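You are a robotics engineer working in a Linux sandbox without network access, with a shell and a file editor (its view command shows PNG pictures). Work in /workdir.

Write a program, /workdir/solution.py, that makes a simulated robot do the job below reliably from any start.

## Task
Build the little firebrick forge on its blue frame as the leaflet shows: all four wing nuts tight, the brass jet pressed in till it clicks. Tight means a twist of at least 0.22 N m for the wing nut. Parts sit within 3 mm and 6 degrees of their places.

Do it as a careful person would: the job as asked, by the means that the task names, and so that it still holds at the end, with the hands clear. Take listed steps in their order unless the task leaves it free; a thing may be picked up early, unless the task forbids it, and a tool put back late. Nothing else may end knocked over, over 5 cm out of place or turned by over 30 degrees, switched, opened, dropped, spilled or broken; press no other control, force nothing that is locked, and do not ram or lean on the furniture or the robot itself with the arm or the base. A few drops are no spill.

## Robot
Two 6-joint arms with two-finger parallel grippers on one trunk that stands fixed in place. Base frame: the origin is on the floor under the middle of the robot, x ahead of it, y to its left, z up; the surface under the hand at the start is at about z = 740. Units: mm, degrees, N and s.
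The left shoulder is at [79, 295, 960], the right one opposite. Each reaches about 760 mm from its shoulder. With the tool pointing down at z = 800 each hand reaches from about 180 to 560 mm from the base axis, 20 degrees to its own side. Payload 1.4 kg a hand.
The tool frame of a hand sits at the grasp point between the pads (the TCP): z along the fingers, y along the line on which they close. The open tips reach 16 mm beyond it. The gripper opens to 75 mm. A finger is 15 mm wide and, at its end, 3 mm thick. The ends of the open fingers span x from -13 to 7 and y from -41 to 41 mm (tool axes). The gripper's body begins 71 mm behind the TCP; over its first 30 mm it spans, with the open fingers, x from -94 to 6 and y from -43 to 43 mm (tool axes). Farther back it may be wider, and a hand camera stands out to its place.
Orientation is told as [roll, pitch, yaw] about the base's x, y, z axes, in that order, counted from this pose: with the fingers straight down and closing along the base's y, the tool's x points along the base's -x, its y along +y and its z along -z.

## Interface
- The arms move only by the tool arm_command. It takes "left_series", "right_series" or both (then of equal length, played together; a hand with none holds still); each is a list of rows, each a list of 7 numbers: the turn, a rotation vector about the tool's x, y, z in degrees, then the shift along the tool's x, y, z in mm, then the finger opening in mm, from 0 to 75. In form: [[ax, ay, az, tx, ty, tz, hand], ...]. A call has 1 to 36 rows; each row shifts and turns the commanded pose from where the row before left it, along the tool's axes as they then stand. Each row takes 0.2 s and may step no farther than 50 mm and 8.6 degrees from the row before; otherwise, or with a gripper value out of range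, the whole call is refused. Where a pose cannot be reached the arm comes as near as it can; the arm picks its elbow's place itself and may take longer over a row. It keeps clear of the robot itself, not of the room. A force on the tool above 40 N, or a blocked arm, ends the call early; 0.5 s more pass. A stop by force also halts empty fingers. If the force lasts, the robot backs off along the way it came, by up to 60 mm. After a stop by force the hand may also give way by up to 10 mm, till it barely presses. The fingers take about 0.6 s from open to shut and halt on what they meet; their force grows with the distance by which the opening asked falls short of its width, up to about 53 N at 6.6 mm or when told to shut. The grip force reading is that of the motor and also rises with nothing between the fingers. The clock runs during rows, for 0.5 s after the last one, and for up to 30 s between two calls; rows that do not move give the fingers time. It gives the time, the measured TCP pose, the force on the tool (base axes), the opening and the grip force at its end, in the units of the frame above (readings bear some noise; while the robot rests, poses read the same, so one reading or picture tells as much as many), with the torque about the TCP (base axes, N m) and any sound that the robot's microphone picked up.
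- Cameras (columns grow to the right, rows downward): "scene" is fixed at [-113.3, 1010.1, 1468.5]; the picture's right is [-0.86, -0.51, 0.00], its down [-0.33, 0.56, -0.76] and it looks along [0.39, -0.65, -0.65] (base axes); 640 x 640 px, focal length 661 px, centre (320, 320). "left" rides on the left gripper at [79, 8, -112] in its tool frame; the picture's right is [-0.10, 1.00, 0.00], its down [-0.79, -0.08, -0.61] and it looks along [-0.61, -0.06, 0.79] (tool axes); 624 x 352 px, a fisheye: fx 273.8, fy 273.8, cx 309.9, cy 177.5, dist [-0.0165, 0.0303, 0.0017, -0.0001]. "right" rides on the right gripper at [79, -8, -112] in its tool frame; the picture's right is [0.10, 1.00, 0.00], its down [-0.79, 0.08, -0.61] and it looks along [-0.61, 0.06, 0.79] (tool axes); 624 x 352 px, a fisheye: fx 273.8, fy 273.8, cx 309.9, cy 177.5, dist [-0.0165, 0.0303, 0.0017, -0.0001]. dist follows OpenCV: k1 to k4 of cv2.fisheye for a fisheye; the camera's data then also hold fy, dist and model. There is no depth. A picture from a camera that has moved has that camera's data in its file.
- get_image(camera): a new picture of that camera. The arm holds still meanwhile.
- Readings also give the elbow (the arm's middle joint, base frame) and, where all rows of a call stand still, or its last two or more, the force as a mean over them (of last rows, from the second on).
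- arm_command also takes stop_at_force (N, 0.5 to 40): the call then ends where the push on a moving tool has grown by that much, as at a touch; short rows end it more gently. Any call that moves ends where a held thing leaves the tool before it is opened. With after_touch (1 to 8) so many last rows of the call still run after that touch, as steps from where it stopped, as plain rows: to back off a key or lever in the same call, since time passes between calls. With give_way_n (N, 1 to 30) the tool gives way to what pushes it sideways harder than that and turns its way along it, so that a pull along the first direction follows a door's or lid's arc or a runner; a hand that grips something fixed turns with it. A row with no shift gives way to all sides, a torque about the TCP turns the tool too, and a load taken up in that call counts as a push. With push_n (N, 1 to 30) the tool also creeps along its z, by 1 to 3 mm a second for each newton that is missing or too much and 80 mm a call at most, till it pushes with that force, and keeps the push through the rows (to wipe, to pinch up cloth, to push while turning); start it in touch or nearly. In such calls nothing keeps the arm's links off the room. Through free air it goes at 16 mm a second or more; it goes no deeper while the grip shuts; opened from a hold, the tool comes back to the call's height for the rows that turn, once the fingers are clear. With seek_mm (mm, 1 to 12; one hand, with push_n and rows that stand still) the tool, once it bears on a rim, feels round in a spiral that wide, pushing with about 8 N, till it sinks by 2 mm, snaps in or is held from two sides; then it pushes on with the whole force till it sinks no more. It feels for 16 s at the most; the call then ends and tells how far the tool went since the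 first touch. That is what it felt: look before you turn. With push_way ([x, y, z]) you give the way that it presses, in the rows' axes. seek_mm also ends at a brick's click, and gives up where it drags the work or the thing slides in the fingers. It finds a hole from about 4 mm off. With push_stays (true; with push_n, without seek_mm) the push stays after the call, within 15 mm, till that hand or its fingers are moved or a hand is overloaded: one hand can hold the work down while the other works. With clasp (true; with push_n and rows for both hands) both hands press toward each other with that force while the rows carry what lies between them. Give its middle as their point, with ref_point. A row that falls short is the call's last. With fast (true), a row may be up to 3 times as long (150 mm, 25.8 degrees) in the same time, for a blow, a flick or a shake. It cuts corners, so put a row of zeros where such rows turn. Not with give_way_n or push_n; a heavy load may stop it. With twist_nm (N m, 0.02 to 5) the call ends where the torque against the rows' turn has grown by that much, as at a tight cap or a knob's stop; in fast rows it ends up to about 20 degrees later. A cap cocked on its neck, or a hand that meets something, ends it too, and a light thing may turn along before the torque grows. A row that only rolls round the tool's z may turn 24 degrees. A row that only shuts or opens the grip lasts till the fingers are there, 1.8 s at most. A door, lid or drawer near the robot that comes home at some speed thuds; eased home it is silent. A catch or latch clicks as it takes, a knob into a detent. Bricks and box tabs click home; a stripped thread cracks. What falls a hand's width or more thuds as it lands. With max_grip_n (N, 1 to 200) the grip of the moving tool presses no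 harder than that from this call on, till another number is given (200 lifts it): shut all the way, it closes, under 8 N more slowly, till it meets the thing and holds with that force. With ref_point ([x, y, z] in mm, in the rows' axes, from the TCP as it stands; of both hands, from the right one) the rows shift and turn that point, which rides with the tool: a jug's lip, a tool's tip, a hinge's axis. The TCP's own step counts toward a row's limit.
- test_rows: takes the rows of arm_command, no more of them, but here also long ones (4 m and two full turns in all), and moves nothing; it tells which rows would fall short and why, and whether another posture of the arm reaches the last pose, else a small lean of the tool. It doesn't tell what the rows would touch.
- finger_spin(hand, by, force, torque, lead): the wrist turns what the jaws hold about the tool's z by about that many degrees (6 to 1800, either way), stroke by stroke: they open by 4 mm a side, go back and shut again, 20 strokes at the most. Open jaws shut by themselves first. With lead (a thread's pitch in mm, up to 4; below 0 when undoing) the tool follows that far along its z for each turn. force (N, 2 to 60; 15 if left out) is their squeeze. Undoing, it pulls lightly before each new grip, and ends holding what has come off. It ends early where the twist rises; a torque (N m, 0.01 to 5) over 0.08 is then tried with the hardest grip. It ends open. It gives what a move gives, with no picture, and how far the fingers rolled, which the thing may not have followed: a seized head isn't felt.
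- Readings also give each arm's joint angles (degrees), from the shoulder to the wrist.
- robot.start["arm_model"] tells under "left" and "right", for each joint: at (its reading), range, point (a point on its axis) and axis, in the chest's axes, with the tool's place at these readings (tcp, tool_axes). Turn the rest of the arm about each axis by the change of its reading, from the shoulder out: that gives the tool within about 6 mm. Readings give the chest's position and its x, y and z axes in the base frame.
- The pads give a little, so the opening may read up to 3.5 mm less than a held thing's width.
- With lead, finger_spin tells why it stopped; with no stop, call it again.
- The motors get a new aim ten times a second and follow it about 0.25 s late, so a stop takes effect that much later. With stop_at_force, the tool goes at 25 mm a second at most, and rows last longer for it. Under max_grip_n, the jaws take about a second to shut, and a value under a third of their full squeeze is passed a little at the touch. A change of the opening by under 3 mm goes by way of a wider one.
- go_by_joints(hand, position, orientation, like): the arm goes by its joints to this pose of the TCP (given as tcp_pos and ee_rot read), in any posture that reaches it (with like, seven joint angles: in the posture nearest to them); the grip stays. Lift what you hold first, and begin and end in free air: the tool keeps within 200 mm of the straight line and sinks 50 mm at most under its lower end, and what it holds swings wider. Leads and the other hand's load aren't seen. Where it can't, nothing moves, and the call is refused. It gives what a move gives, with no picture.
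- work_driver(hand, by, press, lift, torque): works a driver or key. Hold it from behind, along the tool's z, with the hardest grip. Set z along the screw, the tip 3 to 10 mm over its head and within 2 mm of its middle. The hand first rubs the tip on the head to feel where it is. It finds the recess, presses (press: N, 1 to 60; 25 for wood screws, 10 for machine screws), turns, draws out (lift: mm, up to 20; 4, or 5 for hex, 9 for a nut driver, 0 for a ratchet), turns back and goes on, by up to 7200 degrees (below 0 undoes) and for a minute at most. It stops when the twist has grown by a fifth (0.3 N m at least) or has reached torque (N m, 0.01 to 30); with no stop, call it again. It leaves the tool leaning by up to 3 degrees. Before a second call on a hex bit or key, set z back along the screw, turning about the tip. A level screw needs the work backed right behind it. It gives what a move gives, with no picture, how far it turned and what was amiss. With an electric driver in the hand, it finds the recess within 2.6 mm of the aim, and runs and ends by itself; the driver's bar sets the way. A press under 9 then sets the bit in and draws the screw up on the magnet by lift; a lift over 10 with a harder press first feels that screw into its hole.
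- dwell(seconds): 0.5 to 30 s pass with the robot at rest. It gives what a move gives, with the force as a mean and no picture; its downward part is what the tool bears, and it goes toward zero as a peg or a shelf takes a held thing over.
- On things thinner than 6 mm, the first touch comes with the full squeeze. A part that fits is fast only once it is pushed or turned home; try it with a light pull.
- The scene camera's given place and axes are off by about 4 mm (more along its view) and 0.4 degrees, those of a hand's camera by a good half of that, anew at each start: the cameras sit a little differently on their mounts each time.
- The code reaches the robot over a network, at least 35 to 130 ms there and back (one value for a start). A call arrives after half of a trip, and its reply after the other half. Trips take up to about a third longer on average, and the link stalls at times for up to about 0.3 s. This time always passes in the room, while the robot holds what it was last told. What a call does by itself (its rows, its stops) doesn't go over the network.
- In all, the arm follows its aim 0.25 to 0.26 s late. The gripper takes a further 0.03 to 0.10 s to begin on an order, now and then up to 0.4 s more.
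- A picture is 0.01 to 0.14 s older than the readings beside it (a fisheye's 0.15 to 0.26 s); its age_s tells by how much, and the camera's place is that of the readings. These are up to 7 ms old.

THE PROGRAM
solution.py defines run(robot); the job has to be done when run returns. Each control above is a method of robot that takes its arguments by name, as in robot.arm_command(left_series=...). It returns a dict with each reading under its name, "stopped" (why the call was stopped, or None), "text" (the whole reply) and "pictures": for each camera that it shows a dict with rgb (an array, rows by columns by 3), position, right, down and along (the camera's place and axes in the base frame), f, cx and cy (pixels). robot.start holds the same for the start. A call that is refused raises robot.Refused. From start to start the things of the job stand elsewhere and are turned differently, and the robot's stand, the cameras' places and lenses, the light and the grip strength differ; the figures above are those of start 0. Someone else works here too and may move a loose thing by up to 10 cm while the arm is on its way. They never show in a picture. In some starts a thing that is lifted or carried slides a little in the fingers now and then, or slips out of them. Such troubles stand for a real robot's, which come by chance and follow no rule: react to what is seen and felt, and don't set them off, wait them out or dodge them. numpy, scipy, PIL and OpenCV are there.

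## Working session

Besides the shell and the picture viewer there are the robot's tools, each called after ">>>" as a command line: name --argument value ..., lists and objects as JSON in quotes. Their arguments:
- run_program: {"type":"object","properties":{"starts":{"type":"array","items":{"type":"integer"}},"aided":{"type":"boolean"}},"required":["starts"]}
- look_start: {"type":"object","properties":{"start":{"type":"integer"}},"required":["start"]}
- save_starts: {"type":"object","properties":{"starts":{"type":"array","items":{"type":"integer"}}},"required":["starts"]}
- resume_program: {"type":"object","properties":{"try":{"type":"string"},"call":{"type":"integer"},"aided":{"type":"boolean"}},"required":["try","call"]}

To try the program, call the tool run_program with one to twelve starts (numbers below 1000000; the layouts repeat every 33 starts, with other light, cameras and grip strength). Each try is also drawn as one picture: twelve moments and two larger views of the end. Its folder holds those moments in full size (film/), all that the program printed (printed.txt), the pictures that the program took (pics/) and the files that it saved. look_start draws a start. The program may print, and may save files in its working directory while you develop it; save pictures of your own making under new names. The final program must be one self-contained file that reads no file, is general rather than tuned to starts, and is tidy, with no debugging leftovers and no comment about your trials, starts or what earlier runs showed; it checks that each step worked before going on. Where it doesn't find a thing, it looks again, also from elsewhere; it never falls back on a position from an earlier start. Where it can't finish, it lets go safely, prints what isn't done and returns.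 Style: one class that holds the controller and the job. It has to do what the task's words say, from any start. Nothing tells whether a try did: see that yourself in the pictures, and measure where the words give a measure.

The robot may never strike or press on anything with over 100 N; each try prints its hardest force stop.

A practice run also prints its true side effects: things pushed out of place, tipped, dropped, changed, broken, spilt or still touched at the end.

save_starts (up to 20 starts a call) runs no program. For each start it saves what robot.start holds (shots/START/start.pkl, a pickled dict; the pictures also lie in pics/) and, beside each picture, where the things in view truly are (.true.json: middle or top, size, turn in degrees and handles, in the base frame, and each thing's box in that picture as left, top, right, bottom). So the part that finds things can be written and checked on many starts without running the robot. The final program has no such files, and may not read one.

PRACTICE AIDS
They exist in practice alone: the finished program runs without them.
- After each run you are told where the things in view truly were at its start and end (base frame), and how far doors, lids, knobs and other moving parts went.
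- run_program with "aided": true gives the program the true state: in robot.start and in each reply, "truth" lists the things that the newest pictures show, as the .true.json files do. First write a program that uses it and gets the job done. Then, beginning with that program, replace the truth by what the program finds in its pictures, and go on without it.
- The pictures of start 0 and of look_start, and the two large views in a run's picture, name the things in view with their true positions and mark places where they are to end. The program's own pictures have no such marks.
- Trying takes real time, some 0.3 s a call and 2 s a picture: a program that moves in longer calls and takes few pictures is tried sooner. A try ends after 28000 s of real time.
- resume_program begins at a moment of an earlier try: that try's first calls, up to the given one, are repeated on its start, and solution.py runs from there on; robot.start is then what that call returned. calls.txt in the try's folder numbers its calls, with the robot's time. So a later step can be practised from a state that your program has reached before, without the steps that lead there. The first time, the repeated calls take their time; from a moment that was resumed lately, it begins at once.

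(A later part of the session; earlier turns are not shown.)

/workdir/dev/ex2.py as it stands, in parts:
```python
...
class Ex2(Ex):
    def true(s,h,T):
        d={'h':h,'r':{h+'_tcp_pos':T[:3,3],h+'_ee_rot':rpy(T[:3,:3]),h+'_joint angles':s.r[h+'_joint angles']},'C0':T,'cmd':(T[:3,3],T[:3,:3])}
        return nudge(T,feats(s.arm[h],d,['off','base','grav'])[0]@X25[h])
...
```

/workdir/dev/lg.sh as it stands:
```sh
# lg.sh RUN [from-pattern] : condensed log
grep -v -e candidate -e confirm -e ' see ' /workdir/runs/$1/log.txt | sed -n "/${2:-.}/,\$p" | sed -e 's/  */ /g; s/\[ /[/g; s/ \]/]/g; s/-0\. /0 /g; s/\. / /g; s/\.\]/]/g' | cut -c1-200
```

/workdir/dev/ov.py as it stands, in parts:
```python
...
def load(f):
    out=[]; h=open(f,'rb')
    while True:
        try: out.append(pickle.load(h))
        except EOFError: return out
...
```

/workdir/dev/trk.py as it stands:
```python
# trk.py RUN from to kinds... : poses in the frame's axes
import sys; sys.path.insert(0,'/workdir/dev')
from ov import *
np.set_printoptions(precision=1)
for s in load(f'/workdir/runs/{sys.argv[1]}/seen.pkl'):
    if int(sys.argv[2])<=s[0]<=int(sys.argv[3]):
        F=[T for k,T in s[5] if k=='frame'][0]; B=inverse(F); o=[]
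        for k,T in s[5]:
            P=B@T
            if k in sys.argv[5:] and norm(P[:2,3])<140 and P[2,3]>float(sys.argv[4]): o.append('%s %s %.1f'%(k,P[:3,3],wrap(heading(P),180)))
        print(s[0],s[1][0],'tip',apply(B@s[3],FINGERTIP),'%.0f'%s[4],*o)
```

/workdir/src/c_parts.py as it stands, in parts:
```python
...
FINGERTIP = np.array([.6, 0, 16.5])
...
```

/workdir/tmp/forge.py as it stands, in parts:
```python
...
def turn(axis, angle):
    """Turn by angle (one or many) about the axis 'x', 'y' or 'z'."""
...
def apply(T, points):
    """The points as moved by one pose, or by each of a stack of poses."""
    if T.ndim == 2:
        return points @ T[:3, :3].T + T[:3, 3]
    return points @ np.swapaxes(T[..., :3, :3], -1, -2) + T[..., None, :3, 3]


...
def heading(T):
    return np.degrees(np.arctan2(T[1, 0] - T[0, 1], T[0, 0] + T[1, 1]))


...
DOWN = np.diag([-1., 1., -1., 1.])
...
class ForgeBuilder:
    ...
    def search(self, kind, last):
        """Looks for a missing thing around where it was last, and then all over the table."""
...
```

>>> run_program --starts '[42,44,45,52,55,51]'

```text
start 42: the program ran to its end; ended at 962 s after 681 calls; force stops 0; side effects: none; picture: runs/039_start42/film.png
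truly, at the start (base frame, mm): forge frame middle [451.0, 1.0, 822.0], turned -79.0 degrees; flat firebrick middle [291.0, 186.0, 756.0], turned -3.0 degrees; flat firebrick middle [490.0, 171.0, 756.0], turned -2.0 degrees; flat firebrick middle [301.0, 264.0, 756.0], turned 2.0 degrees; flat firebrick middle [504.0, 285.0, 756.0], turned 0.0 degrees; flat firebrick middle [300.0, 412.0, 756.0], turned 169.0 degrees; bored firebrick middle [476.0, 367.0, 756.0], turned 9.0 degrees; long firebrick middle [470.0, -145.0, 768.0], turned -91.0 degrees; clamp bar middle [233.0, -34.0, 745.0], turned -88.0 degrees; long firebrick middle [504.0, -231.0, 768.0], turned -87.0 degrees; clamp bar middle [298.0, 41.0, 745.0], turned -86.0 degrees; short firebrick middle [653.0, -301.0, 768.0], turned -179.0 degrees; burner nozzle middle [264.0, -398.0, 763.0], turned -7.0 degrees; burner pipe middle [324.0, -298.0, 796.0], turned -111.0 degrees; air bell middle [468.0, -413.0, 765.0], turned 94.0 degrees; wing nut middle [308.0, -142.0, 749.0], turned 107.0 degrees
truly, at the end (base frame, mm): forge frame middle [413.0, 4.0, 822.0], turned -89.0 degrees; flat firebrick middle [291.0, 186.0, 756.0], turned -3.0 degrees; flat firebrick middle [411.0, 4.0, 776.0], turned -91.0 degrees; flat firebrick middle [356.0, 3.0, 776.0], turned -91.0 degrees; flat firebrick middle [468.0, 5.0, 776.0], turned -89.0 degrees; flat firebrick middle [262.0, 379.0, 756.0], turned 165.0 degrees; bored firebrick middle [476.0, 367.0, 756.0], turned 9.0 degrees; long firebrick middle [414.0, -52.0, 820.0], turned -90.0 degrees; clamp bar middle [233.0, -34.0, 745.0], turned -88.0 degrees; long firebrick middle [411.0, 59.0, 820.0], turned -89.0 degrees; clamp bar middle [351.0, 503.0, 745.0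], turned 0.0 degrees; short firebrick middle [569.0, -20.0, 759.0], turned -108.0 degrees; burner nozzle middle [264.0, -398.0, 763.0], turned -7.0 degrees; burner pipe middle [324.0, -298.0, 796.0], turned -111.0 degrees; air bell middle [468.0, -413.0, 765.0], turned 94.0 degrees; wing nut middle [308.0, -142.0, 749.0], turned 107.0 degrees
part 6, short: a long brick has to be set again
part 5, long: the place is out of reach
part 5, long: the long sits badly in the hand
part 5, long: a short brick has to be set again
part 5, long: a short is not to be found
part 6, short: the short is not where it was
part 6, short: the short is not where it was
part 6, short: the short is not where it was
part 6, short: the short is not where it was
part 6, short: the short is not where it was
part 6, short: the short is not in the hand
part 6, short: a short is not to be found
Not done: part 6, short, and all after it.

start 44: the program ran to its end; ended at 1392 s after 1036 calls; force stops 0; side effects: bf nut is still touched; picture: runs/039_start44/film.png
truly, at the start (base frame, mm): forge frame middle [607.0, 25.0, 822.0], turned -170.0 degrees; flat firebrick middle [392.0, 190.0, 756.0], turned -5.0 degrees; flat firebrick middle [563.0, 182.0, 756.0], turned -2.0 degrees; flat firebrick middle [403.0, 291.0, 756.0], turned 13.0 degrees; flat firebrick middle [591.0, 281.0, 756.0], turned 8.0 degrees; flat firebrick middle [465.0, 416.0, 756.0], turned 9.0 degrees; bored firebrick middle [659.0, 439.0, 756.0], turned -108.0 degrees; long firebrick middle [566.0, -269.0, 768.0], turned 101.0 degrees; clamp bar middle [339.0, 17.0, 745.0], turned -85.0 degrees; long firebrick middle [740.0, -239.0, 768.0], turned 138.0 degrees; clamp bar middle [457.0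, 20.0, 745.0], turned -94.0 degrees; short firebrick middle [700.0, -357.0, 768.0], turned -10.0 degrees; burner nozzle middle [616.0, -135.0, 763.0], turned -26.0 degrees; burner pipe middle [426.0, -312.0, 796.0], turned -96.0 degrees; air bell middle [388.0, -388.0, 765.0], turned -1.0 degrees; wing nut middle [437.0, -127.0, 749.0], turned 37.0 degrees
truly, at the end (base frame, mm): forge frame middle [366.0, 45.0, 822.0], turned -179.0 degrees; flat firebrick middle [365.0, 46.0, 776.0], turned 2.0 degrees; flat firebrick middle [362.0, 103.0, 865.0], turned 2.0 degrees; flat firebrick middle [369.0, -9.0, 865.0], turned 4.0 degrees; flat firebrick middle [365.0, 101.0, 776.0], turned 2.0 degrees; flat firebrick middle [368.0, -10.0, 776.0], turned 2.0 degrees; bored firebrick middle [349.0, 46.0, 865.0], turned -177.0 degrees; long firebrick middle [310.0, 44.0, 821.0], turned -177.0 degrees; clamp bar middle [364.0, 99.0, 886.0], turned 2.0 degrees; long firebrick middle [420.0, 20.0, 820.0], turned -176.0 degrees; clamp bar middle [369.0, -11.0, 886.0], turned -179.0 degrees; short firebrick middle [369.0, -30.0, 820.0], turned 4.0 degrees; burner nozzle middle [616.0, -135.0, 763.0], turned -26.0 degrees; burner pipe middle [426.0, -312.0, 796.0], turned -96.0 degrees; air bell middle [388.0, -388.0, 765.0], turned -1.0 degrees; wing nut middle [398.0, -140.0, 749.0], turned 32.0 degrees
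setting the frame up: the nut is not where it was
part 4, long: a long brick has to be set again
part 5, long: a long brick has to be set again
part 4, long: a long brick has to be set again
part 5, long: a long brick has to be set again
part 6, short: a long brick has to be set again
part 4, long: a short brick has to be set again
part 13, nut: the nut is not tight
part 13, nut: the nut is not tight
part 13, nut: the nut is not in the hand
part 13, nut: the nut is not in the hand
part 13, nut: the nut is not in the hand
part 13, nut: the place is out of reach
part 13, nut: the nut is not in the hand
part 13, nut: the nut is not in the hand
clearing the left hand: stopped (left hand): the held thing left the tool; the commanded pose is now the measured one
clearing the right hand: stopped (left hand): the held thing left the tool; the commanded pose is now the measured one
Not done: a short sits 10.6 mm off its place.
Not done: a bored sits 4.2 mm off its place.
Not done: a flat sits 5.1 mm off its place.
Not done: part 13, nut, and all after it.

start 45: the program ran to its end; ended at 2213 s after 1672 calls; force stops 0; side effects: none; picture: runs/039_start45/film.png
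truly, at the start (base frame, mm): forge frame middle [447.0, 22.0, 822.0], turned -98.0 degrees; flat firebrick middle [514.0, 363.0, 756.0], turned 177.0 degrees; flat firebrick middle [448.0, 183.0, 756.0], turned 3.0 degrees; flat firebrick middle [316.0, 230.0, 756.0], turned -99.0 degrees; flat firebrick middle [503.0, 282.0, 756.0], turned 0.0 degrees; flat firebrick middle [338.0, 441.0, 756.0], turned 85.0 degrees; bored firebrick middle [498.0, 477.0, 756.0], turned -21.0 degrees; long firebrick middle [441.0, -129.0, 768.0], turned -94.0 degrees; clamp bar middle [230.0, 59.0, 745.0], turned -98.0 degrees; long firebrick middle [652.0, -152.0, 768.0], turned -21.0 degrees; clamp bar middle [296.0, -20.0, 745.0], turned -93.0 degrees; short firebrick middle [323.0, -358.0, 768.0], turned -95.0 degrees; burner nozzle middle [318.0, -203.0, 763.0], turned 98.0 degrees; burner pipe middle [390.0, -275.0, 796.0], turned -88.0 degrees; air bell middle [432.0, -385.0, 765.0], turned -41.0 degrees; wing nut middle [264.0, -329.0, 749.0], turned 2.0 degrees
truly, at the end (base frame, mm): forge frame middle [403.0, 7.0, 822.0], turned -91.0 degrees; flat firebrick middle [401.0, 8.0, 776.0], turned 88.0 degrees; flat firebrick middle [345.0, 9.0, 776.0], turned -92.0 degrees; flat firebrick middle [334.0, 13.0, 843.0], turned -91.0 degrees; flat firebrick middle [457.0, 8.0, 776.0], turned -91.0 degrees; flat firebrick middle [458.0, 6.0, 865.0], turned -90.0 degrees; bored firebrick middle [403.0, -7.0, 865.0], turned -90.0 degrees; long firebrick middle [401.0, -50.0, 821.0], turned -90.0 degrees; clamp bar middle [459.0, 7.0, 886.0], turned -92.0 degrees; long firebrick middle [491.0, 58.0, 820.0], turned -90.0 degrees; clamp bar middle [348.0, 9.0, 892.0], turned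 -91.0 degrees; short firebrick middle [488.0, 4.0, 820.0], turned 89.0 degrees; burner nozzle middle [318.0, -203.0, 763.0], turned 98.0 degrees; burner pipe middle [390.0, -275.0, 796.0], turned -88.0 degrees; air bell middle [432.0, -385.0, 765.0], turned -41.0 degrees; wing nut middle [460.0, 88.0, 900.0], turned 52.0 degrees
part 4, long: a long brick has to be set again
part 12, nut: the nut is not tight
part 12, nut: the nut is not tight
part 12, nut: the nut sits badly in the hand
part 12, nut: the nut did not stay in its place
part 14, nut: the nut does not go into its place
part 14, nut: the nut does not go into its place
part 14, nut: the nut does not go into its place
part 14, nut: the nut does not go into its place
part 14, nut: the nut does not go into its place
part 14, nut: the nut does not go into its place
part 14, nut: the nut does not go into its place
part 14, nut: the nut does not go into its place
Not done: a flat sits 4.4 mm off its place.
Not done: a bored sits 14.5 mm off its place.
Not done: a bar sits 5.8 mm off its place.
Not done: part 14, nut, and all after it.

start 52: the program ran to its end; ended at 1649 s after 998 calls; force stops 0; side effects: none; picture: runs/039_start52/film.png
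truly, at the start (base frame, mm): forge frame middle [446.0, 73.0, 822.0], turned 104.0 degrees; flat firebrick middle [293.0, 240.0, 756.0], turned 0.0 degrees; flat firebrick middle [492.0, 243.0, 756.0], turned -5.0 degrees; flat firebrick middle [294.0, 313.0, 756.0], turned -178.0 degrees; flat firebrick middle [467.0, 369.0, 756.0], turned -138.0 degrees; flat firebrick middle [312.0, 463.0, 756.0], turned -85.0 degrees; bored firebrick middle [455.0, 541.0, 756.0], turned -1.0 degrees; long firebrick middle [562.0, -87.0, 768.0], turned -89.0 degrees; clamp bar middle [217.0, 97.0, 745.0], turned -87.0 degrees; long firebrick middle [430.0, -156.0, 768.0], turned -85.0 degrees; clamp bar middle [287.0, 64.0, 745.0], turned -85.0 degrees; short firebrick middle [595.0, -241.0, 768.0], turned 131.0 degrees; burner nozzle middle [475.0, -229.0, 763.0], turned -91.0 degrees; burner pipe middle [316.0, -238.0, 796.0], turned -85.0 degrees; air bell middle [313.0, -422.0, 765.0], turned -155.0 degrees; wing nut middle [268.0, -75.0, 749.0], turned 3.0 degrees
truly, at the end (base frame, mm): forge frame middle [401.0, 50.0, 822.0], turned 91.0 degrees; flat firebrick middle [344.0, 48.0, 865.0], turned -89.0 degrees; flat firebrick middle [345.0, 49.0, 776.0], turned -88.0 degrees; flat firebrick middle [456.0, 52.0, 865.0], turned 91.0 degrees; flat firebrick middle [402.0, 50.0, 776.0], turned 92.0 degrees; flat firebrick middle [457.0, 50.0, 776.0], turned 92.0 degrees; bored firebrick middle [400.0, 48.0, 865.0], turned -89.0 degrees; long firebrick middle [402.0, -6.0, 820.0], turned -90.0 degrees; clamp bar middle [456.0, 51.0, 886.0], turned -89.0 degrees; long firebrick middle [400.0, 106.0, 820.0], turned -88.0 degrees; clamp bar middle [346.0, 47.0, 886.0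], turned -89.0 degrees; short firebrick middle [339.0, 48.0, 820.0], turned -88.0 degrees; burner nozzle middle [475.0, -229.0, 763.0], turned -91.0 degrees; burner pipe middle [316.0, -238.0, 796.0], turned -85.0 degrees; air bell middle [313.0, -422.0, 765.0], turned -155.0 degrees; wing nut middle [454.0, 133.0, 899.0], turned 83.0 degrees
part 5, long: a long brick has to be set again
part 7, flat: the flat is not where it was
part 15, nut: the nut is not tight
part 15, nut: the nut is not in the hand
part 15, nut: the nut is not where it was
part 15, nut: the nut is not in the hand
part 15, nut: the nut is not in the hand
part 15, nut: the nut is not in the hand
part 15, nut: the nut is not in the hand
part 15, nut: the nut is not in the hand
Not done: a flat sits 4.6 mm off its place.
Not done: part 15, nut, and all after it.

start 55: the program ran to its end; ended at 1044 s after 736 calls; force stops 0; side effects: none; picture: runs/039_start55/film.png
truly, at the start (base frame, mm): forge frame middle [501.0, 41.0, 822.0], turned -4.0 degrees; flat firebrick middle [347.0, 233.0, 756.0], turned -162.0 degrees; flat firebrick middle [596.0, 228.0, 756.0], turned 163.0 degrees; flat firebrick middle [340.0, 327.0, 756.0], turned 0.0 degrees; flat firebrick middle [551.0, 335.0, 756.0], turned 4.0 degrees; flat firebrick middle [320.0, 505.0, 756.0], turned 107.0 degrees; bored firebrick middle [558.0, 523.0, 756.0], turned -98.0 degrees; long firebrick middle [520.0, -95.0, 768.0], turned -91.0 degrees; clamp bar middle [288.0, 70.0, 745.0], turned -91.0 degrees; long firebrick middle [494.0, -175.0, 768.0], turned -98.0 degrees; clamp bar middle [350.0, 59.0, 745.0], turned -102.0 degrees; short firebrick middle [711.0, -138.0, 768.0], turned 68.0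 degrees; burner nozzle middle [592.0, -392.0, 763.0], turned -178.0 degrees; burner pipe middle [362.0, -229.0, 796.0], turned -82.0 degrees; air bell middle [457.0, -261.0, 765.0], turned 86.0 degrees; wing nut middle [386.0, -333.0, 749.0], turned 20.0 degrees
truly, at the end (base frame, mm): forge frame middle [400.0, 47.0, 822.0], turned -1.0 degrees; flat firebrick middle [399.0, 103.0, 865.0], turned -180.0 degrees; flat firebrick middle [401.0, -7.0, 776.0], turned 179.0 degrees; flat firebrick middle [400.0, 103.0, 776.0], turned -1.0 degrees; flat firebrick middle [399.0, 48.0, 776.0], turned -1.0 degrees; flat firebrick middle [400.0, -9.0, 865.0], turned 0.0 degrees; bored firebrick middle [399.0, 47.0, 865.0], turned 180.0 degrees; long firebrick middle [455.0, 46.0, 820.0], turned 1.0 degrees; clamp bar middle [401.0, 102.0, 895.0], turned 180.0 degrees; long firebrick middle [344.0, 48.0, 820.0], turned 1.0 degrees; clamp bar middle [399.0, -7.0, 886.0], turned 179.0 degrees; short firebrick middle [399.0, 111.0, 820.0], turned 0.0 degrees; burner nozzle middle [592.0, -392.0, 763.0], turned -178.0 degrees; burner pipe middle [362.0, -229.0, 796.0], turned -82.0 degrees; air bell middle [457.0, -261.0, 765.0], turned 86.0 degrees; wing nut middle [394.0, -359.0, 745.0], turned -24.0 degrees
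part 12, nut: the nut is not in the hand
part 12, nut: the nut is not where it was
part 12, nut: the nut is not tight
part 12, nut: the nut is not where it was
part 12, nut: the nut is not where it was
part 12, nut: the nut is not where it was
part 12, nut: the nut is not where it was
part 12, nut: the nut is not where it was
Not done: part 12, nut, and all after it.

start 51: the program ran to its end; ended at 1090 s after 769 calls; force stops 0; side effects: none; picture: runs/039_start51/film.png
truly, at the start (base frame, mm): forge frame middle [434.0, -9.0, 822.0], turned -93.0 degrees; flat firebrick middle [279.0, 140.0, 756.0], turned -2.0 degrees; flat firebrick middle [465.0, 143.0, 756.0], turned 3.0 degrees; flat firebrick middle [310.0, 241.0, 756.0], turned -17.0 degrees; flat firebrick middle [539.0, 255.0, 756.0], turned 1.0 degrees; flat firebrick middle [343.0, 409.0, 756.0], turned 38.0 degrees; bored firebrick middle [541.0, 412.0, 756.0], turned -130.0 degrees; long firebrick middle [608.0, -40.0, 768.0], turned 160.0 degrees; clamp bar middle [244.0, -27.0, 745.0], turned -94.0 degrees; long firebrick middle [275.0, -237.0, 768.0], turned -83.0 degrees; clamp bar middle [302.0, -63.0, 745.0], turned -87.0 degrees; short firebrick middle [573.0, -189.0, 768.0], turned -150.0 degrees; burner nozzle middle [568.0, -348.0, 763.0], turned 160.0 degrees; burner pipe middle [323.0, -322.0, 796.0], turned -75.0 degrees; air bell middle [426.0, -366.0, 765.0], turned -103.0 degrees; wing nut middle [457.0, -233.0, 749.0], turned 66.0 degrees
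truly, at the end (base frame, mm): forge frame middle [434.0, -9.0, 822.0], turned -93.0 degrees; flat firebrick middle [279.0, 140.0, 756.0], turned -2.0 degrees; flat firebrick middle [378.0, -6.0, 776.0], turned -95.0 degrees; flat firebrick middle [433.0, -8.0, 776.0], turned -95.0 degrees; flat firebrick middle [490.0, -12.0, 776.0], turned -93.0 degrees; flat firebrick middle [343.0, 409.0, 756.0], turned 38.0 degrees; bored firebrick middle [541.0, 412.0, 756.0], turned -130.0 degrees; long firebrick middle [431.0, -65.0, 820.0], turned 85.0 degrees; clamp bar middle [244.0, -27.0, 745.0], turned -94.0 degrees; long firebrick middle [435.0, 46.0, 820.0], turned -93.0 degrees; clamp bar middle [429.0, 377.0, 745.0], turned 60.0 degrees; short firebrick middle [557.0, -36.0, 759.0], turned -97.0 degrees; burner nozzle middle [568.0, -348.0, 763.0], turned 160.0 degrees; burner pipe middle [323.0, -322.0, 796.0], turned -75.0 degrees; air bell middle [426.0, -366.0, 765.0], turned -103.0 degrees; wing nut middle [457.0, -233.0, 749.0], turned 66.0 degrees
part 5, long: a long brick has to be set again
part 5, long: a long brick has to be set again
part 6, short: a long brick has to be set again
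part 5, long: the place is out of reach
part 5, long: the long sits badly in the hand
part 5, long: a short brick has to be set again
part 5, long: a short is not to be found
part 5, long: a short is not to be found
part 6, short: the short is not where it was
part 6, short: the short is not where it was
part 6, short: the short is not where it was
part 6, short: the short is not where it was
part 6, short: the short is not where it was
part 6, short: the short is not where it was
part 6, short: no way to bring a short to its place
Not done: part 6, short, and all after it.
```

```bash
cd /workdir && for s in 42 44 45 52 55 51; do echo "== $s"; grep -e 'PUT' -e SETBACK runs/039_start$s/log.txt | sed -e 's/  */ /g; s/\[ /[/g; s/ \]/]/g; s/-0\. /0 /g; s/\. / /g; s/\.\]/]/g' | grep -e PUT | grep -v nut | cut -c1-70 | sed 's/^\[\([0-9]*\) [0-9]*\] PUT/\1/' | paste - - ; done
```

```text
== 42
102 flat [-0.8 -1 -1] [-0.2 -0.6 -0] 0.87	121 flat [-0.9 -2.4 -0] [0 -0.6 0.1] 0.91
138 flat [-0.6 -2 -0.4] [0.1 -0.6 0] 0.91	305 long [-0.3 0.8 0.8] [0.2 -0.5 -0.2] 0.83
327 long [0.6 0.7 0.4] [-0.3 -1.1 -0.3] 0.87	354 short [-0.9 -0.9 0.7] [0 -0.5 0.7] 0.85
454 long [-0.1 -0.6 0.2] [-0.2 -0.9 -0] 0.87	
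== 44
144 flat [1.5 0.2 -0.7] [0.3 0.4 -0] 0.82	161 flat [1.1 -1.9 -0.3] [0.2 0.6 0] 0.88
184 flat [-1.8 -2.6 -0.2] [0.2 0.4 0.1] 0.89	230 long [-2.9 -1 -0.6] [0.1 0.4 0.1] 0.90
257 long [-1.8 -0.3 -0.3] [-0.1 0.4 0.3] 0.89	302 long [0.2 -1.3 0.7] [0.1 0.2 0.6] 0.88
332 long [0.4 -0.9 -0.1] [-0.1 -0.4 -0.3] 0.87	361 long [-1.9 -1.6 -0.5] [0 0.1 0.2] 0.88
387 long [-2.2 -0.8 -0.4] [0.3 0.5 0.2] 0.90	406 short [-0.9 -0.4 0.5] [0.3 0.3 0.2] 0.82
436 long [-3 0.3 -0.5] [0.2 -0.1 -0.1] 0.90	464 short [0.3 -0.4 0.1] [-0.2 0.9 0.2] 0.86
484 flat [-0.2 -0.1 -0.4] [-0.3 0.5 -0.1] 0.82	523 bored [-0.5 -0.4 1.1] [-0.1 0.2 -0] 0.86
587 flat [-0.8 -0.3 0.2] [0.3 0.4 0.1] 0.89	650 bar [1.8 0.7 2.5] [-0.1 -0.6 -0] 0.89
670 bar [1.3 -1.2 2.7] [0 -1 -0.1] 0.88	
== 45
103 flat [-0.2 0.1 -0.9] [-0.3 -0.7 -0.3] 0.91	122 flat [0 -2.2 -0.4] [0 -0.8 -0.2] 0.91
141 flat [-0.5 -1.4 -0.3] [0.1 -0.7 -0.2] 0.91	359 long [2.1 -0.7 0.2] [-0.5 -0.2 0] 0.84
386 long [1.1 0.1 -0.1] [0.7 -0.7 0.4] 0.89	427 long [0.9 -1 -0.3] [-0.4 -0.9 -0.2] 0.88
446 short [0.1 0.8 0.6] [0.7 0 -0.2] 0.85	466 flat [0.5 0.1 0.6] [-0.1 -0.6 -0] 0.88
484 bored [-0.2 0 1.4] [0.2 -0.3 0] 0.90	524 flat [1 -0.6 -0.2] [0.4 -0.7 0] 0.91
567 bar [-0.5 -0.1 2.1] [-0.3 -1 -0.2] 0.86	585 bar [0.3 0.2 2.5] [0.1 -1.3 -0.2] 0.86
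== 52
104 flat [0.9 1 -0.8] [0.2 0.4 0.1] 0.87	131 flat [0.5 -0.4 -0.5] [0 0.6 0] 0.91
153 flat [0.1 -2.4 -0.2] [0.2 0.5 0.1] 0.91	231 long [-0.8 -0.7 0.2] [-0.2 0.2 0] 0.81
253 long [-2.9 0.2 0.1] [0.4 -0.3 0.2] 0.86	284 long [-0.2 -0.3 -0.3] [0.1 0.7 0] 0.88
303 short [0.2 0.8 0.3] [-0.1 0.1 0.2] 0.88	338 flat [-0.3 0.5 -0.3] [0.1 -0.1 -0.1] 0.90
358 bored [0.7 0.5 1.1] [0 0.3 0.1] 0.91	401 flat [0.5 0.5 0.1] [0 0.7 0.2] 0.91
451 bar [-2.1 -0.5 1.8] [0.3 -0.7 0] 0.89	471 bar [0.4 0.8 1.8] [0.1 0.9 0.4] 0.81
== 55
150 flat [-1 -1.2 -0.8] [0.1 -0.5 -0] 0.85	172 flat [-1.1 -1.6 -0.6] [0.4 -0.5 -0] 0.87
194 flat [-1.2 -1.4 -0.5] [0.6 -0.3 -0] 0.87	256 long [0.4 -0.3 -0.9] [-0.4 -0.6 0.1] 0.86
280 long [2 0.4 -0.5] [0 -0.6 0.2] 0.89	322 short [-1.2 0.8 0.2] [0 0.1 0.4] 0.82
343 flat [0.1 1 -0.2] [-0.1 -0.6 0] 0.88	366 bored [0.2 -0.5 1.6] [0 -0.2 0.2] 0.87
421 flat [0.1 -0.8 -0.2] [-0.2 -0.6 -0.2] 0.86	482 bar [-0.8 -0.9 1.6] [0.1 0.4 -0.1] 0.87
503 bar [-0.5 0.1 2.2] [0.3 0.9 0.2] 0.88	
== 51
74 flat [-0.8 -1.5 -0.5] [-0.3 -0.7 -0.1] 0.90	98 flat [-0.4 -3.2 -0.7] [-0.3 -0.7 0.1] 0.91
118 flat [-0.5 -1.9 -0.5] [-0.1 -0.7 0] 0.90	230 long [-0.8 -0.7 0.3] [-0.1 -0.5 0] 0.89
268 long [2.6 -0.4 -0.4] [0.1 -0.5 -0.1] 0.82	300 long [-0.7 -0.8 -0.3] [-0.6 -0.8 -0.2] 0.87
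324 long [0.9 1.4 -0.2] [0.1 -0.7 0.1] 0.81	397 short [-4.1 2 -0.5] [-0.3 0.2 0.5] 0.82
543 long [-0.9 -1.2 -0.4] [-0.3 -0.4 -0.2] 0.83	
```

```bash
cd /workdir && sh dev/lg.sh 039_start51 'part 5' | grep -v -e settle -e CHECK | head -75 | cut -c1-150 | sed 's/ ray.*//'
```

```text
[230 305] FETCH long -inf [19, 18]
[230 305] PARK long [330 -220] 24.76
[230 305] PICK long right [275.4 -241.6 791.7] tilt 1 [0 0 35.1] [14.6 16.8 134.3 29.6 -0.7 -10.9]
[235 315] grip 37.70
[237 317] inhand [-0.7 0.3 -0.3] [0.2 0.3 0]
[237 317] BRING [330 -220 740] [15.3 26.4 119.3 35.1 -0.9 -17.8]
[239 319] inhand [0 0 -0] [0 0 0]
[243 322] inhand [0 0 -0] [0 0 -0]
[246 326] released 53.80
[247 326] FETCH long 22.39 [19, 17]
[247 326] PICK long right [340.6 -218.6 792.4] tilt 28 [16 0 37.6] [19.4 10.8 144.4 -0.4 -9.2 -19.9]
[251 333] grip 37.70
[253 335] inhand [-0.6 0.2 0.2] [0.2 -0.3 0]
[253 335] BRING [439.4 42.2 791.9] [44.8 51.4 63.3 47.8 -20.1 -47.7]
[255 339] inhand [0.1 0 -0] [0 0 -0]
[262 347] inhand [0 0 -0] [0 0 -0]
[262 347] peck -3 [0 -0] -> [1.9 -0.2 -0.1] [0 -0.4 -0] [0 1.3 0.6 -0.1 0.5 -0.1]
[264 350] inhand [0 0 -0] [0 0 -0]
[264 350] peck -3 [-1.1 0.1] -> [1.2 -0.2 0] [0 -0.4 -0.1] [0 1.2 0.9 -0.4 0.6 -0]
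[267 354] released 53.80
[268 354] PUT long [2.6 -0.4 -0.4] [0.1 -0.5 -0.1] 0.82
[268 354] SETBACK part 5, long a long brick has to be set again
[275 360] FETCH long 23.12 [19, 18]
[275 360] PICK long left [436.2 41.6 852.4] tilt 19 [0 0 44.8] [-35.2 36.2 86.1 39.5 9.1 33]
[282 372] grip 37.70
[284 374] inhand [0.2 0.2 0] [0 0 0]
[284 374] BRING [439.3 41.7 791.8] [-35.3 36 86.1 40.1 9.2 33.3]
[285 376] excess [-0.2 1 -1.4 0.5 0.5 0.4]
[286 377] then [-0.2 0.8 -0.9 0.2 0.4 0.1]
[287 377] inhand [0 0 0] [0 0 0]
[296 386] inhand [0.2 -0.3 -0.3] [-0.3 -0.4 -0.1]
[296 386] peck -3 [0 -0] -> [-0.6 -0.8 -0.1] [-0.3 -0.6 -0.2] [0 1.5 0.5 -0.3 -0.1 0.1]
[299 390] released 53.80
[300 390] PUT long [-0.7 -0.8 -0.3] [-0.6 -0.8 -0.2] 0.87
[300 390] SETBACK part 5, long a long brick has to be set again
[306 394] FETCH long 22.70 [15, 15]
[306 394] PICK long right [424.9 -70.3 853.2] tilt 19 [0 0 44.8] [33.8 34.9 88.7 42.4 -11.9 -38.3]
[312 405] grip 37.70
[314 407] inhand [0.2 0.1 -0.8] [0 -0.5 0.1]
[314 407] BRING [432.3 -69.3 791.7] [33.4 35.9 87.1 43.6 -11.1 -38.3]
[316 409] inhand [0 0 0] [0 0 0]
[320 413] inhand [0 0 0] [0 0 0]
[320 413] peck -3 [0 0] -> [0.8 1 0.2] [0.1 -0.3 0] [0 1.3 0.9 -0.5 0.3 0.1]
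[323 417] released 53.80
[324 417] PUT long [0.9 1.4 -0.2] [0.1 -0.7 0.1] 0.81
[324 417] DONE long [-1.3 1 -0]
[324 417] DONE long [-0.1 -1.7 0.2]
[324 417] FETCH short 22.87 [10, 13]
[324 417] PICK short right [568.2 -198.6 793.3] tilt 28 [0 0 38.6] [10.6 50.7 78 26.1 8.5 15.3]
[331 426] grip 37.40
[333 427] inhand [-0.3 1.2 0.1] [1.2 0.4 0.6]
[333 427] BRING [499.5 -16.7 791.7] [28.9 51.8 62.4 50 22.7 51]
[335 431] inhand [0.3 -0.4 -0.3] [-0.5 -0.1 0.3]
[337 434] inhand [0 0 0] [0 0 0]
[337 434] peck 54 [0 -0] -> [1.9 0.6 57.5] [0.3 -0.3 -0.3] [-0.1 1 0.4 -0.3 0.1 0.2]
[339 437] inhand [0.5 0 -0.2] [-0.1 -0.3 0.1]
[339 437] peck 54 [-1.4 -0.2] -> [0.5 1.2 57.1] [0.5 0.3 0] [0 1 0.2 -0.1 0 0]
[341 439] inhand [0 0 0] [0 0 0]
[341 439] peck 54 [-1.5 -1.4] -> [-0.8 -1.7 56.9] [0.1 0.1 0] [0 0.9 0.4 -0.2 -0.3 0]
[343 442] inhand [0 0 -0] [0 0 -0]
[343 442] peck 54 [-0.7 0.2] -> [-1.1 -1 57] [0.1 0.1 0.1] [0 1 0.3 -0.2 -0.3 0.1]
[345 444] inhand [0 0 0] [0 0 -0]
[345 444] peck 54 [-0.8 0.6] -> [-1.2 -1 57] [0.1 0 0.1] [0 0.9 0.4 -0.3 -0.3 0.1]
[347 447] inhand [0 0 -0] [0 0 -0]
[347 447] peck 54 [0.7 0.8] -> [0.7 -1.1 57.1] [-0.1 -0.1 -0.1] [-0.1 0.8 0.7 -0.6 -0.3 0.2]
[349 449] inhand [0 0 -0] [0 0 0]
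[349 449] peck 54 [-0.2 2.3] -> [-0.5 0.2 57] [0 0.1 0.1] [-0.1 1 0.2 -0.3 -0.4 0.1]
[351 452] inhand [0 0 -0] [0 0 -0]
[351 452] peck 54 [-0.2 1.2] -> [-0.8 0.8 57] [0.2 0.2 0.1] [0 0.8 0.4 -0.1 -0.4 0]
[353 454] inhand [-0.7 0.1 0.1] [0.1 0.8 -0.1]
[353 454] peck 54 [1.2 1.3] -> [1.6 -1.2 56.9] [-0.3 -0.9 -0.1] [-0.1 0.8 0.7 -0.7 -0.3 0.1]
[355 457] inhand [0 0 0] [0 0 -0]
[355 457] peck 54 [-0.9 2.3] -> [-0.6 -0.2 57.2] [0.2 -0.3 0] [-0.2 1.2 -0.1 -0.2 0 0.2]
[357 459] inhand [0 0 0] [0 0 0]
[357 459] peck 54 [0.2 1.5] -> [0 -1.5 57.1] [0.1 -0.2 0] [-0.2 1.2 0 -0.2 -0.1 0.2]
```

```bash
cd /workdir && for s in 42 44 45 52 55 51; do d=runs/039_start$s; echo $s $(ls $d/pics/*.png | wc -l) pics $(stat -c %y $d/ck_0.pkl $d/log.txt $d/film.png| cut -c12-19); done; ls -l --time-style=full-iso runs/039_start45/ck_* | awk '{print $7,$9}' | sort | sed 's/\.[0-9]* .*ck_/ /; s/.pkl//' | paste - - - - - -; nproc; free -m; ps aux --sort=-%cpu | head -5
```

```text
42 238 pics 19:32:46 19:54:52 00:00:00
44 268 pics 19:32:10 20:08:14 00:00:00
45 624 pics 19:32:10 20:58:51 00:00:00
52 229 pics 19:32:11 20:15:42 00:00:00
55 214 pics 19:32:11 19:58:57 00:00:00
51 274 pics 19:32:46 19:59:10 00:00:00
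19:32:10 0	19:33:52 21	19:35:31 62	19:36:09 78	19:36:35 89	19:36:58 103
19:37:18 112	19:37:36 122	19:38:05 131	19:42:55 336	19:43:19 347	19:43:52 365
19:44:12 375	19:44:33 386	19:45:34 414	19:46:00 427	19:46:29 438	19:46:48 446
19:47:14 457	19:47:26 466	19:47:45 475	19:48:26 504	19:48:48 516	19:49:40 548
19:50:03 559	19:50:19 567	19:50:42 577	19:51:01 585	19:51:28 599	19:51:52 609
19:52:28 630	19:57:41 721	19:59:29 796	19:59:38 798	20:00:02 812	20:00:16 822
20:00:31 830	20:01:08 844	20:01:52 872	20:02:13 880	20:10:22 956	20:10:41 968
20:14:30 1046	20:14:33 1048	20:18:14 1126	20:18:45 1145	20:25:00 1223	20:25:02 1225
20:32:13 1303	20:32:49 1322	20:38:26 1400	20:38:29 1402	20:45:08 1480	20:45:40 1503
20:51:56 1581	20:51:59 1583	20:58:34 1661			
2
               total        used        free      shared  buff/cache   available
Mem:            3984         367        3557          13         295        3617
Swap:              0           0           0
USER       PID %CPU %MEM    VSZ   RSS TTY      STAT START   TIME COMMAND
root       675  0.3  0.0      0     0 ?        I    13:17   1:40 [kdamond.0]
root         1  0.3  0.3  66696 13820 ?        S<Ll 13:16   1:35 /process_api --firecracker-init --addr 0.0.0.0:2024 --max-ws-buffer-size 32768 --block-local-connections --log-vsock-port 5002 --control-vsock-port 5001 --listen-vsock-port 2024 --tcp-readiness-only --auth-required
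root      7229  0.0  0.0      0     0 ?        I    19:32   0:01 [kworker/1:2-cgroup_pidlist_destroy]
```

```bash
cd /workdir && cat > tmp/t50.py <<'E'
import sys; sys.path.insert(0,'/workdir/dev')
from ov import *
import re
np.set_printoptions(precision=1)
for s in sys.argv[2:]:
    run=s; M={m[0]:m for m in load(f'runs/{run}/moves.pkl')}
    L=open(f'runs/{run}/log.txt').read().split('\n')
    for i,l in enumerate(L):
        if ' PUT '+sys.argv[1] in l:
            p=[x for x in L[:i] if ' peck ' in x][-1]; n0=int(p[1:].split()[0]); n1=int(l[1:].split()[0])
            T0=M[n0-1][10]; ax=turn('z',heading(T0@DOWN))[:3,:3]
            a=np.array(re.search(r'-> \[([^]]*)\]',p)[1].split(),float); b=np.array(re.search(r'PUT \w+ \[([^]]*)\]',l)[1].split(),float)
            print(run[-2:],n0,a[:2],'moved',(b-a)[:2],*[(apply(M[n][10],FINGERTIP)-apply(T0,FINGERTIP))@ax for n in range(n0,n1) if n in M])
E
python tmp/t50.py long 039_start{42,44,45,52,55,51}
```

```text
42 301 [-0.2  0.4] moved [-0.1  0.4] [-0.3  0.2  0.3] [-0.   0.5  0.7] [-0.1 -0.8 33.3]
42 323 [0.9 0.7] moved [-0.3  0. ] [-1.6  2.4  0.2] [-1.8  3.1  0.9] [-2.2  1.6 31.8]
42 450 [ 0.1 -0.3] moved [-0.2 -0.3] [0.7 0.1 0.9] [ 0.2 -0.9  1.2] [-0.7  0.4 34.8]
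44 226 [-0.7 -0.4] moved [-2.2 -0.6] [1.6 1.4 0.5] [1.5 1.2 0.8] [ 2.   2.2 32.2]
44 253 [-0.7  0. ] moved [-1.1 -0.3] [ 0.3 -0.6  0.4] [ 0.4 -0.7  0.7] [ 0.3 -0.  33.5]
44 298 [-0.3 -1. ] moved [ 0.5 -0.3] [-1.4 -1.2  0. ] [-2.3  2.  -0.3] [-3.1  2.9 32.8]
44 328 [ 0.6 -0.6] moved [-0.2 -0.3] [ 0.5 -0.2  0.3] [ 0.3 -0.2  0.4] [-0.5  0.4 34.5]
44 357 [-0.6 -1. ] moved [-1.3 -0.6] [1.5 0.2 1.2] [ 1.5 -0.   1.7] [ 0.2  1.9 32.6]
44 383 [-1.2 -0.5] moved [-1.  -0.3] [ 1.1 -0.3  1.2] [ 0.8 -0.8  1.4] [ 0.  -0.1 32.6]
44 432 [-0.8  0.5] moved [-2.2 -0.2] [ 0.2 -0.2  1. ] [ 0.2 -0.5  1.2] [ 0.5 -0.4 34. ]
45 355 [ 0.7 -0.4] moved [ 1.4 -0.3] [0.  0.1 0.5] [-0.2  0.6  0.6] [-0.1  1.2 33.3]
45 382 [-0.1 -0.8] moved [1.2 0.9] [ 0.6 -0.2  0.6] [ 0.3 -0.6  1. ] [ 1.1  0.3 34.8]
45 423 [ 1.  -0.5] moved [-0.1 -0.5] [ 0.7 -0.1  0.4] [ 0.7 -0.1  0.7] [ 0.4 -0.8 33.2]
52 227 [-0.1 -0. ] moved [-0.7 -0.7] [-0.1  0.1  0.3] [-0.2  0.4  0.6] [-2.5 -0.2 32.3]
52 249 [ 0.  -0.1] moved [-2.9  0.3] [ 1.6 -1.9  0.5] [ 1.7 -1.3  0.8] [-0.8 -1.3 32.5]
52 280 [ 0.1 -0.7] moved [-0.3  0.4] [ 0.1 -1.1  0.9] [ 0.6 -0.5  0.7] [-0.1 -0.4 33.3]
55 252 [-0.4 -0.2] moved [ 0.8 -0.1] [ 0.7  0.6 -0.2] [-0.3  1.5 -2. ] [ 0.   2.2 30.7]
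55 276 [ 0.4 -0.2] moved [1.6 0.6] [-0.9 -1.7  0.9] [-1.4 -0.8 -0.3] [-1.  -1.2 32.8]
51 226 [-0.9 -0.9] moved [0.1 0.2] [-0.3  0.1 -0.2] [-0.2  0.3  0.1] [-0.8  0.5 33.8]
51 264 [ 1.2 -0.2] moved [ 1.4 -0.2] [ 1.9 -1.   0.8] [ 2.1 -1.   1.1] [ 1.1 -1.3 32.8]
51 296 [-0.6 -0.8] moved [-0.1  0. ] [0.1 0.2 0.5] [-0.1 -0.   0.6] [-1.1  0.4 33.1]
51 320 [0.8 1. ] moved [0.1 0.4] [-0.4  1.4  0.7] [-0.6  1.5  0.9] [-1.3  1.3 33.9]
51 539 [-1.1 -1. ] moved [ 0.2 -0.2] [0.5 0.4 0.5] [1.  0.9 0.9] [-0.2  1.3 33.2]
```

```bash
cd /workdir && python dev/trk.py 039_start51 225 400 45 long short | awk '{k=$0; sub(/^.*\] [0-9]+ /,"",k); print}' | sed -e 's/  */ /g; s/\[ /[/g; s/ \]/]/g' | awk 'NR<16 || NR%4==0' | cut -c1-150; python dev/ov.py 039_start51 2 1 337
```

```text
226 r tip [56.9 -65.1 88.4] 38 long [56.9 -0.9 53.1] -89.9
230 r tip [57.2 -65.4 121.8] 54 long [56.7 -0.8 52.3] -90.0
232 r tip [236.1 -144.6 71.6] 52 long [56.6 -1.7 52.3] 89.9
237 r tip [238.5 -146.8 67.8] 38 long [56.5 -1.7 52.5] 89.9
239 r tip [215. -94.3 60.3] 38 long [56.4 -1.8 52.5] 89.9
243 r tip [211.4 -92.7 35.4] 38 long [56.4 -1.8 52.6] 89.9
247 r tip [211.4 -92.9 68.8] 54 long [56.3 -1.8 52.6] 89.8
249 r tip [210.4 -75.1 69.7] 52 long [56.3 -1.8 52.7] 89.8
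253 r tip [212. -80.4 68.7] 38 long [56.3 -1.8 52.7] 89.8
255 r tip [-31.1 15.1 155.5] 38 long [-31. -0.5 119.4] -89.7 long [56.4 -1.9 52.8] 89.8
262 r tip [-55.7 16.9 88.3] 38 long [-55.8 1.9 51.9] 90.0 long [56.6 -1.9 52.8] 89.8
264 r tip [-55.7 16.2 88.4] 38 long [-55.8 1.2 52.] 89.9 long [56.7 -2. 52.8] 89.8
268 r tip [-55.1 15.8 120.2] 54 long [-55.6 2.6 51.6] 89.9 long [57.1 -1.6 52.8] 89.9
271 l tip [-432.1 -218.6 232.9] 0 long [-55.3 1.3 51.9] 89.9 long [57.1 -1.6 52.8] 89.9
275 r tip [-55.9 16. 158.2] 54 long [-55.4 1.9 52.] 89.9 long [56.9 -1.6 52.8] 89.9
278 l tip [-58. -1.7 132.6] 52 long [-55.8 1.8 51.9] 89.9 long [56.9 -2.1 52.8] 90.0
300 l tip [-56.2 -2.7 130.] 54 long [-55.2 -0.7 51.7] 89.8 long [57.1 -2.2 52.9] -89.8
314 r tip [58.9 -4.4 127.1] 38 long [-55.9 -1.5 52.2] 89.8 long [59.4 -4.6 81.8] 90.0
326 r tip [171.5 151.4 80.7] 52 long [-56.2 -1.6 52.1] 89.6 long [54.5 0.6 52.1] -89.9
337 r tip [2.9 64.2 148.9] 37 long [-56.4 -1.8 52.2] 89.7 long [54.3 0.1 52.4] -89.9 short [1.9 64.1 109.5] -0.3
345 r tip [0.3 62.8 148.5] 37 long [-56.4 -2.1 52.2] 89.7 long [54.6 -0. 52.5] -89.9 short [-1.2 62.5 109.] 0.1
353 r tip [2.3 62.7 148.4] 37 long [-56.4 -2.2 52.2] 89.7 long [54.8 -0. 52.5] -89.8 short [1.6 62.3 108.9] -0.1
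361 r tip [1. 63.5 148.8] 37 long [-56.4 -2.2 52.2] 89.7 long [54.9 -0. 52.5] -89.8 short [-0.4 63.2 109.3] 0.0
369 r tip [2.4 64. 148.7] 37 long [-56.4 -2.3 52.1] 89.7 long [55.1 -0. 52.4] -89.8 short [1. 63.7 109.2] 0.2
377 r tip [2.1 64.1 148.9] 37 long [-56.5 -2.3 52.1] 89.7 long [55.1 -0. 52.4] -89.8 short [0.5 64. 109.4] -0.2
385 r tip [0.6 65.1 148.6] 37 long [-56.5 -2.4 52.1] 89.7 long [55.2 -0. 52.4] -89.8 short [-0.8 64.9 109.1] 0.1
393 r tip [-1. 65.8 91.6] 37 long [-56.5 -2.3 52.1] 89.7 long [55.2 -0. 52.4] -89.7 short [-3.1 65.4 52.2] -0.0
```

View /workdir/tmp/m.png

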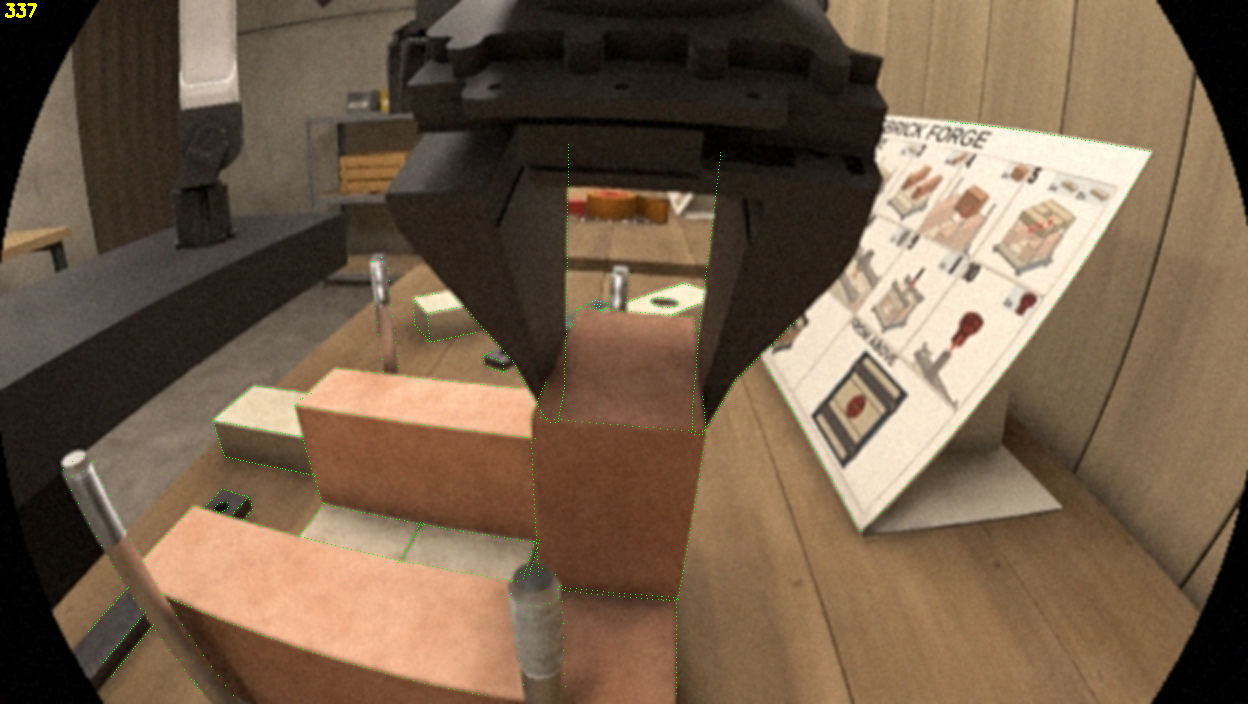

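```bash
cd /workdir
python - <<'E'
import json,glob
seen={}
for f in glob.glob('/workdir/shots/*/**/*.true.json',recursive=True):
    d=json.load(open(f)); d=d if isinstance(d,list) else d['things']
    for t in d: seen.setdefault(t['name'],set()).add(str(t.get('size')))
for k,v in seen.items(): print(k,list(v)[:4])
print(d[0])
E
python dev/ov.py 039_start51 1 2 391 393 397 401
```

```text
forge frame ['[190.0, 180.0, 164.0]']
flat firebrick ['[150.0, 55.0, 32.0]']
bored firebrick ['[150.0, 55.0, 32.0]']
long firebrick ['[38.0, 165.0, 57.0]']
clamp bar ['[194.0, 25.0, 10.0]']
short firebrick ['[70.0, 38.0, 56.0]']
burner nozzle ['[39.0, 39.0, 46.0]']
burner pipe ['[21.0, 21.0, 85.0]']
air bell ['[46.0, 46.0, 50.0]']
wing nut ['[37.0, 15.0, 17.0]']
{'name': 'forge frame', 'centre': [374.0, -13.0, 822.0], 'size': [190.0, 180.0, 164.0], 'yaw': -91.0, 'tilt': 0, 'foot_top_z': [740.0, 904.0], 'box': [161, 69, 349, 247]}
```

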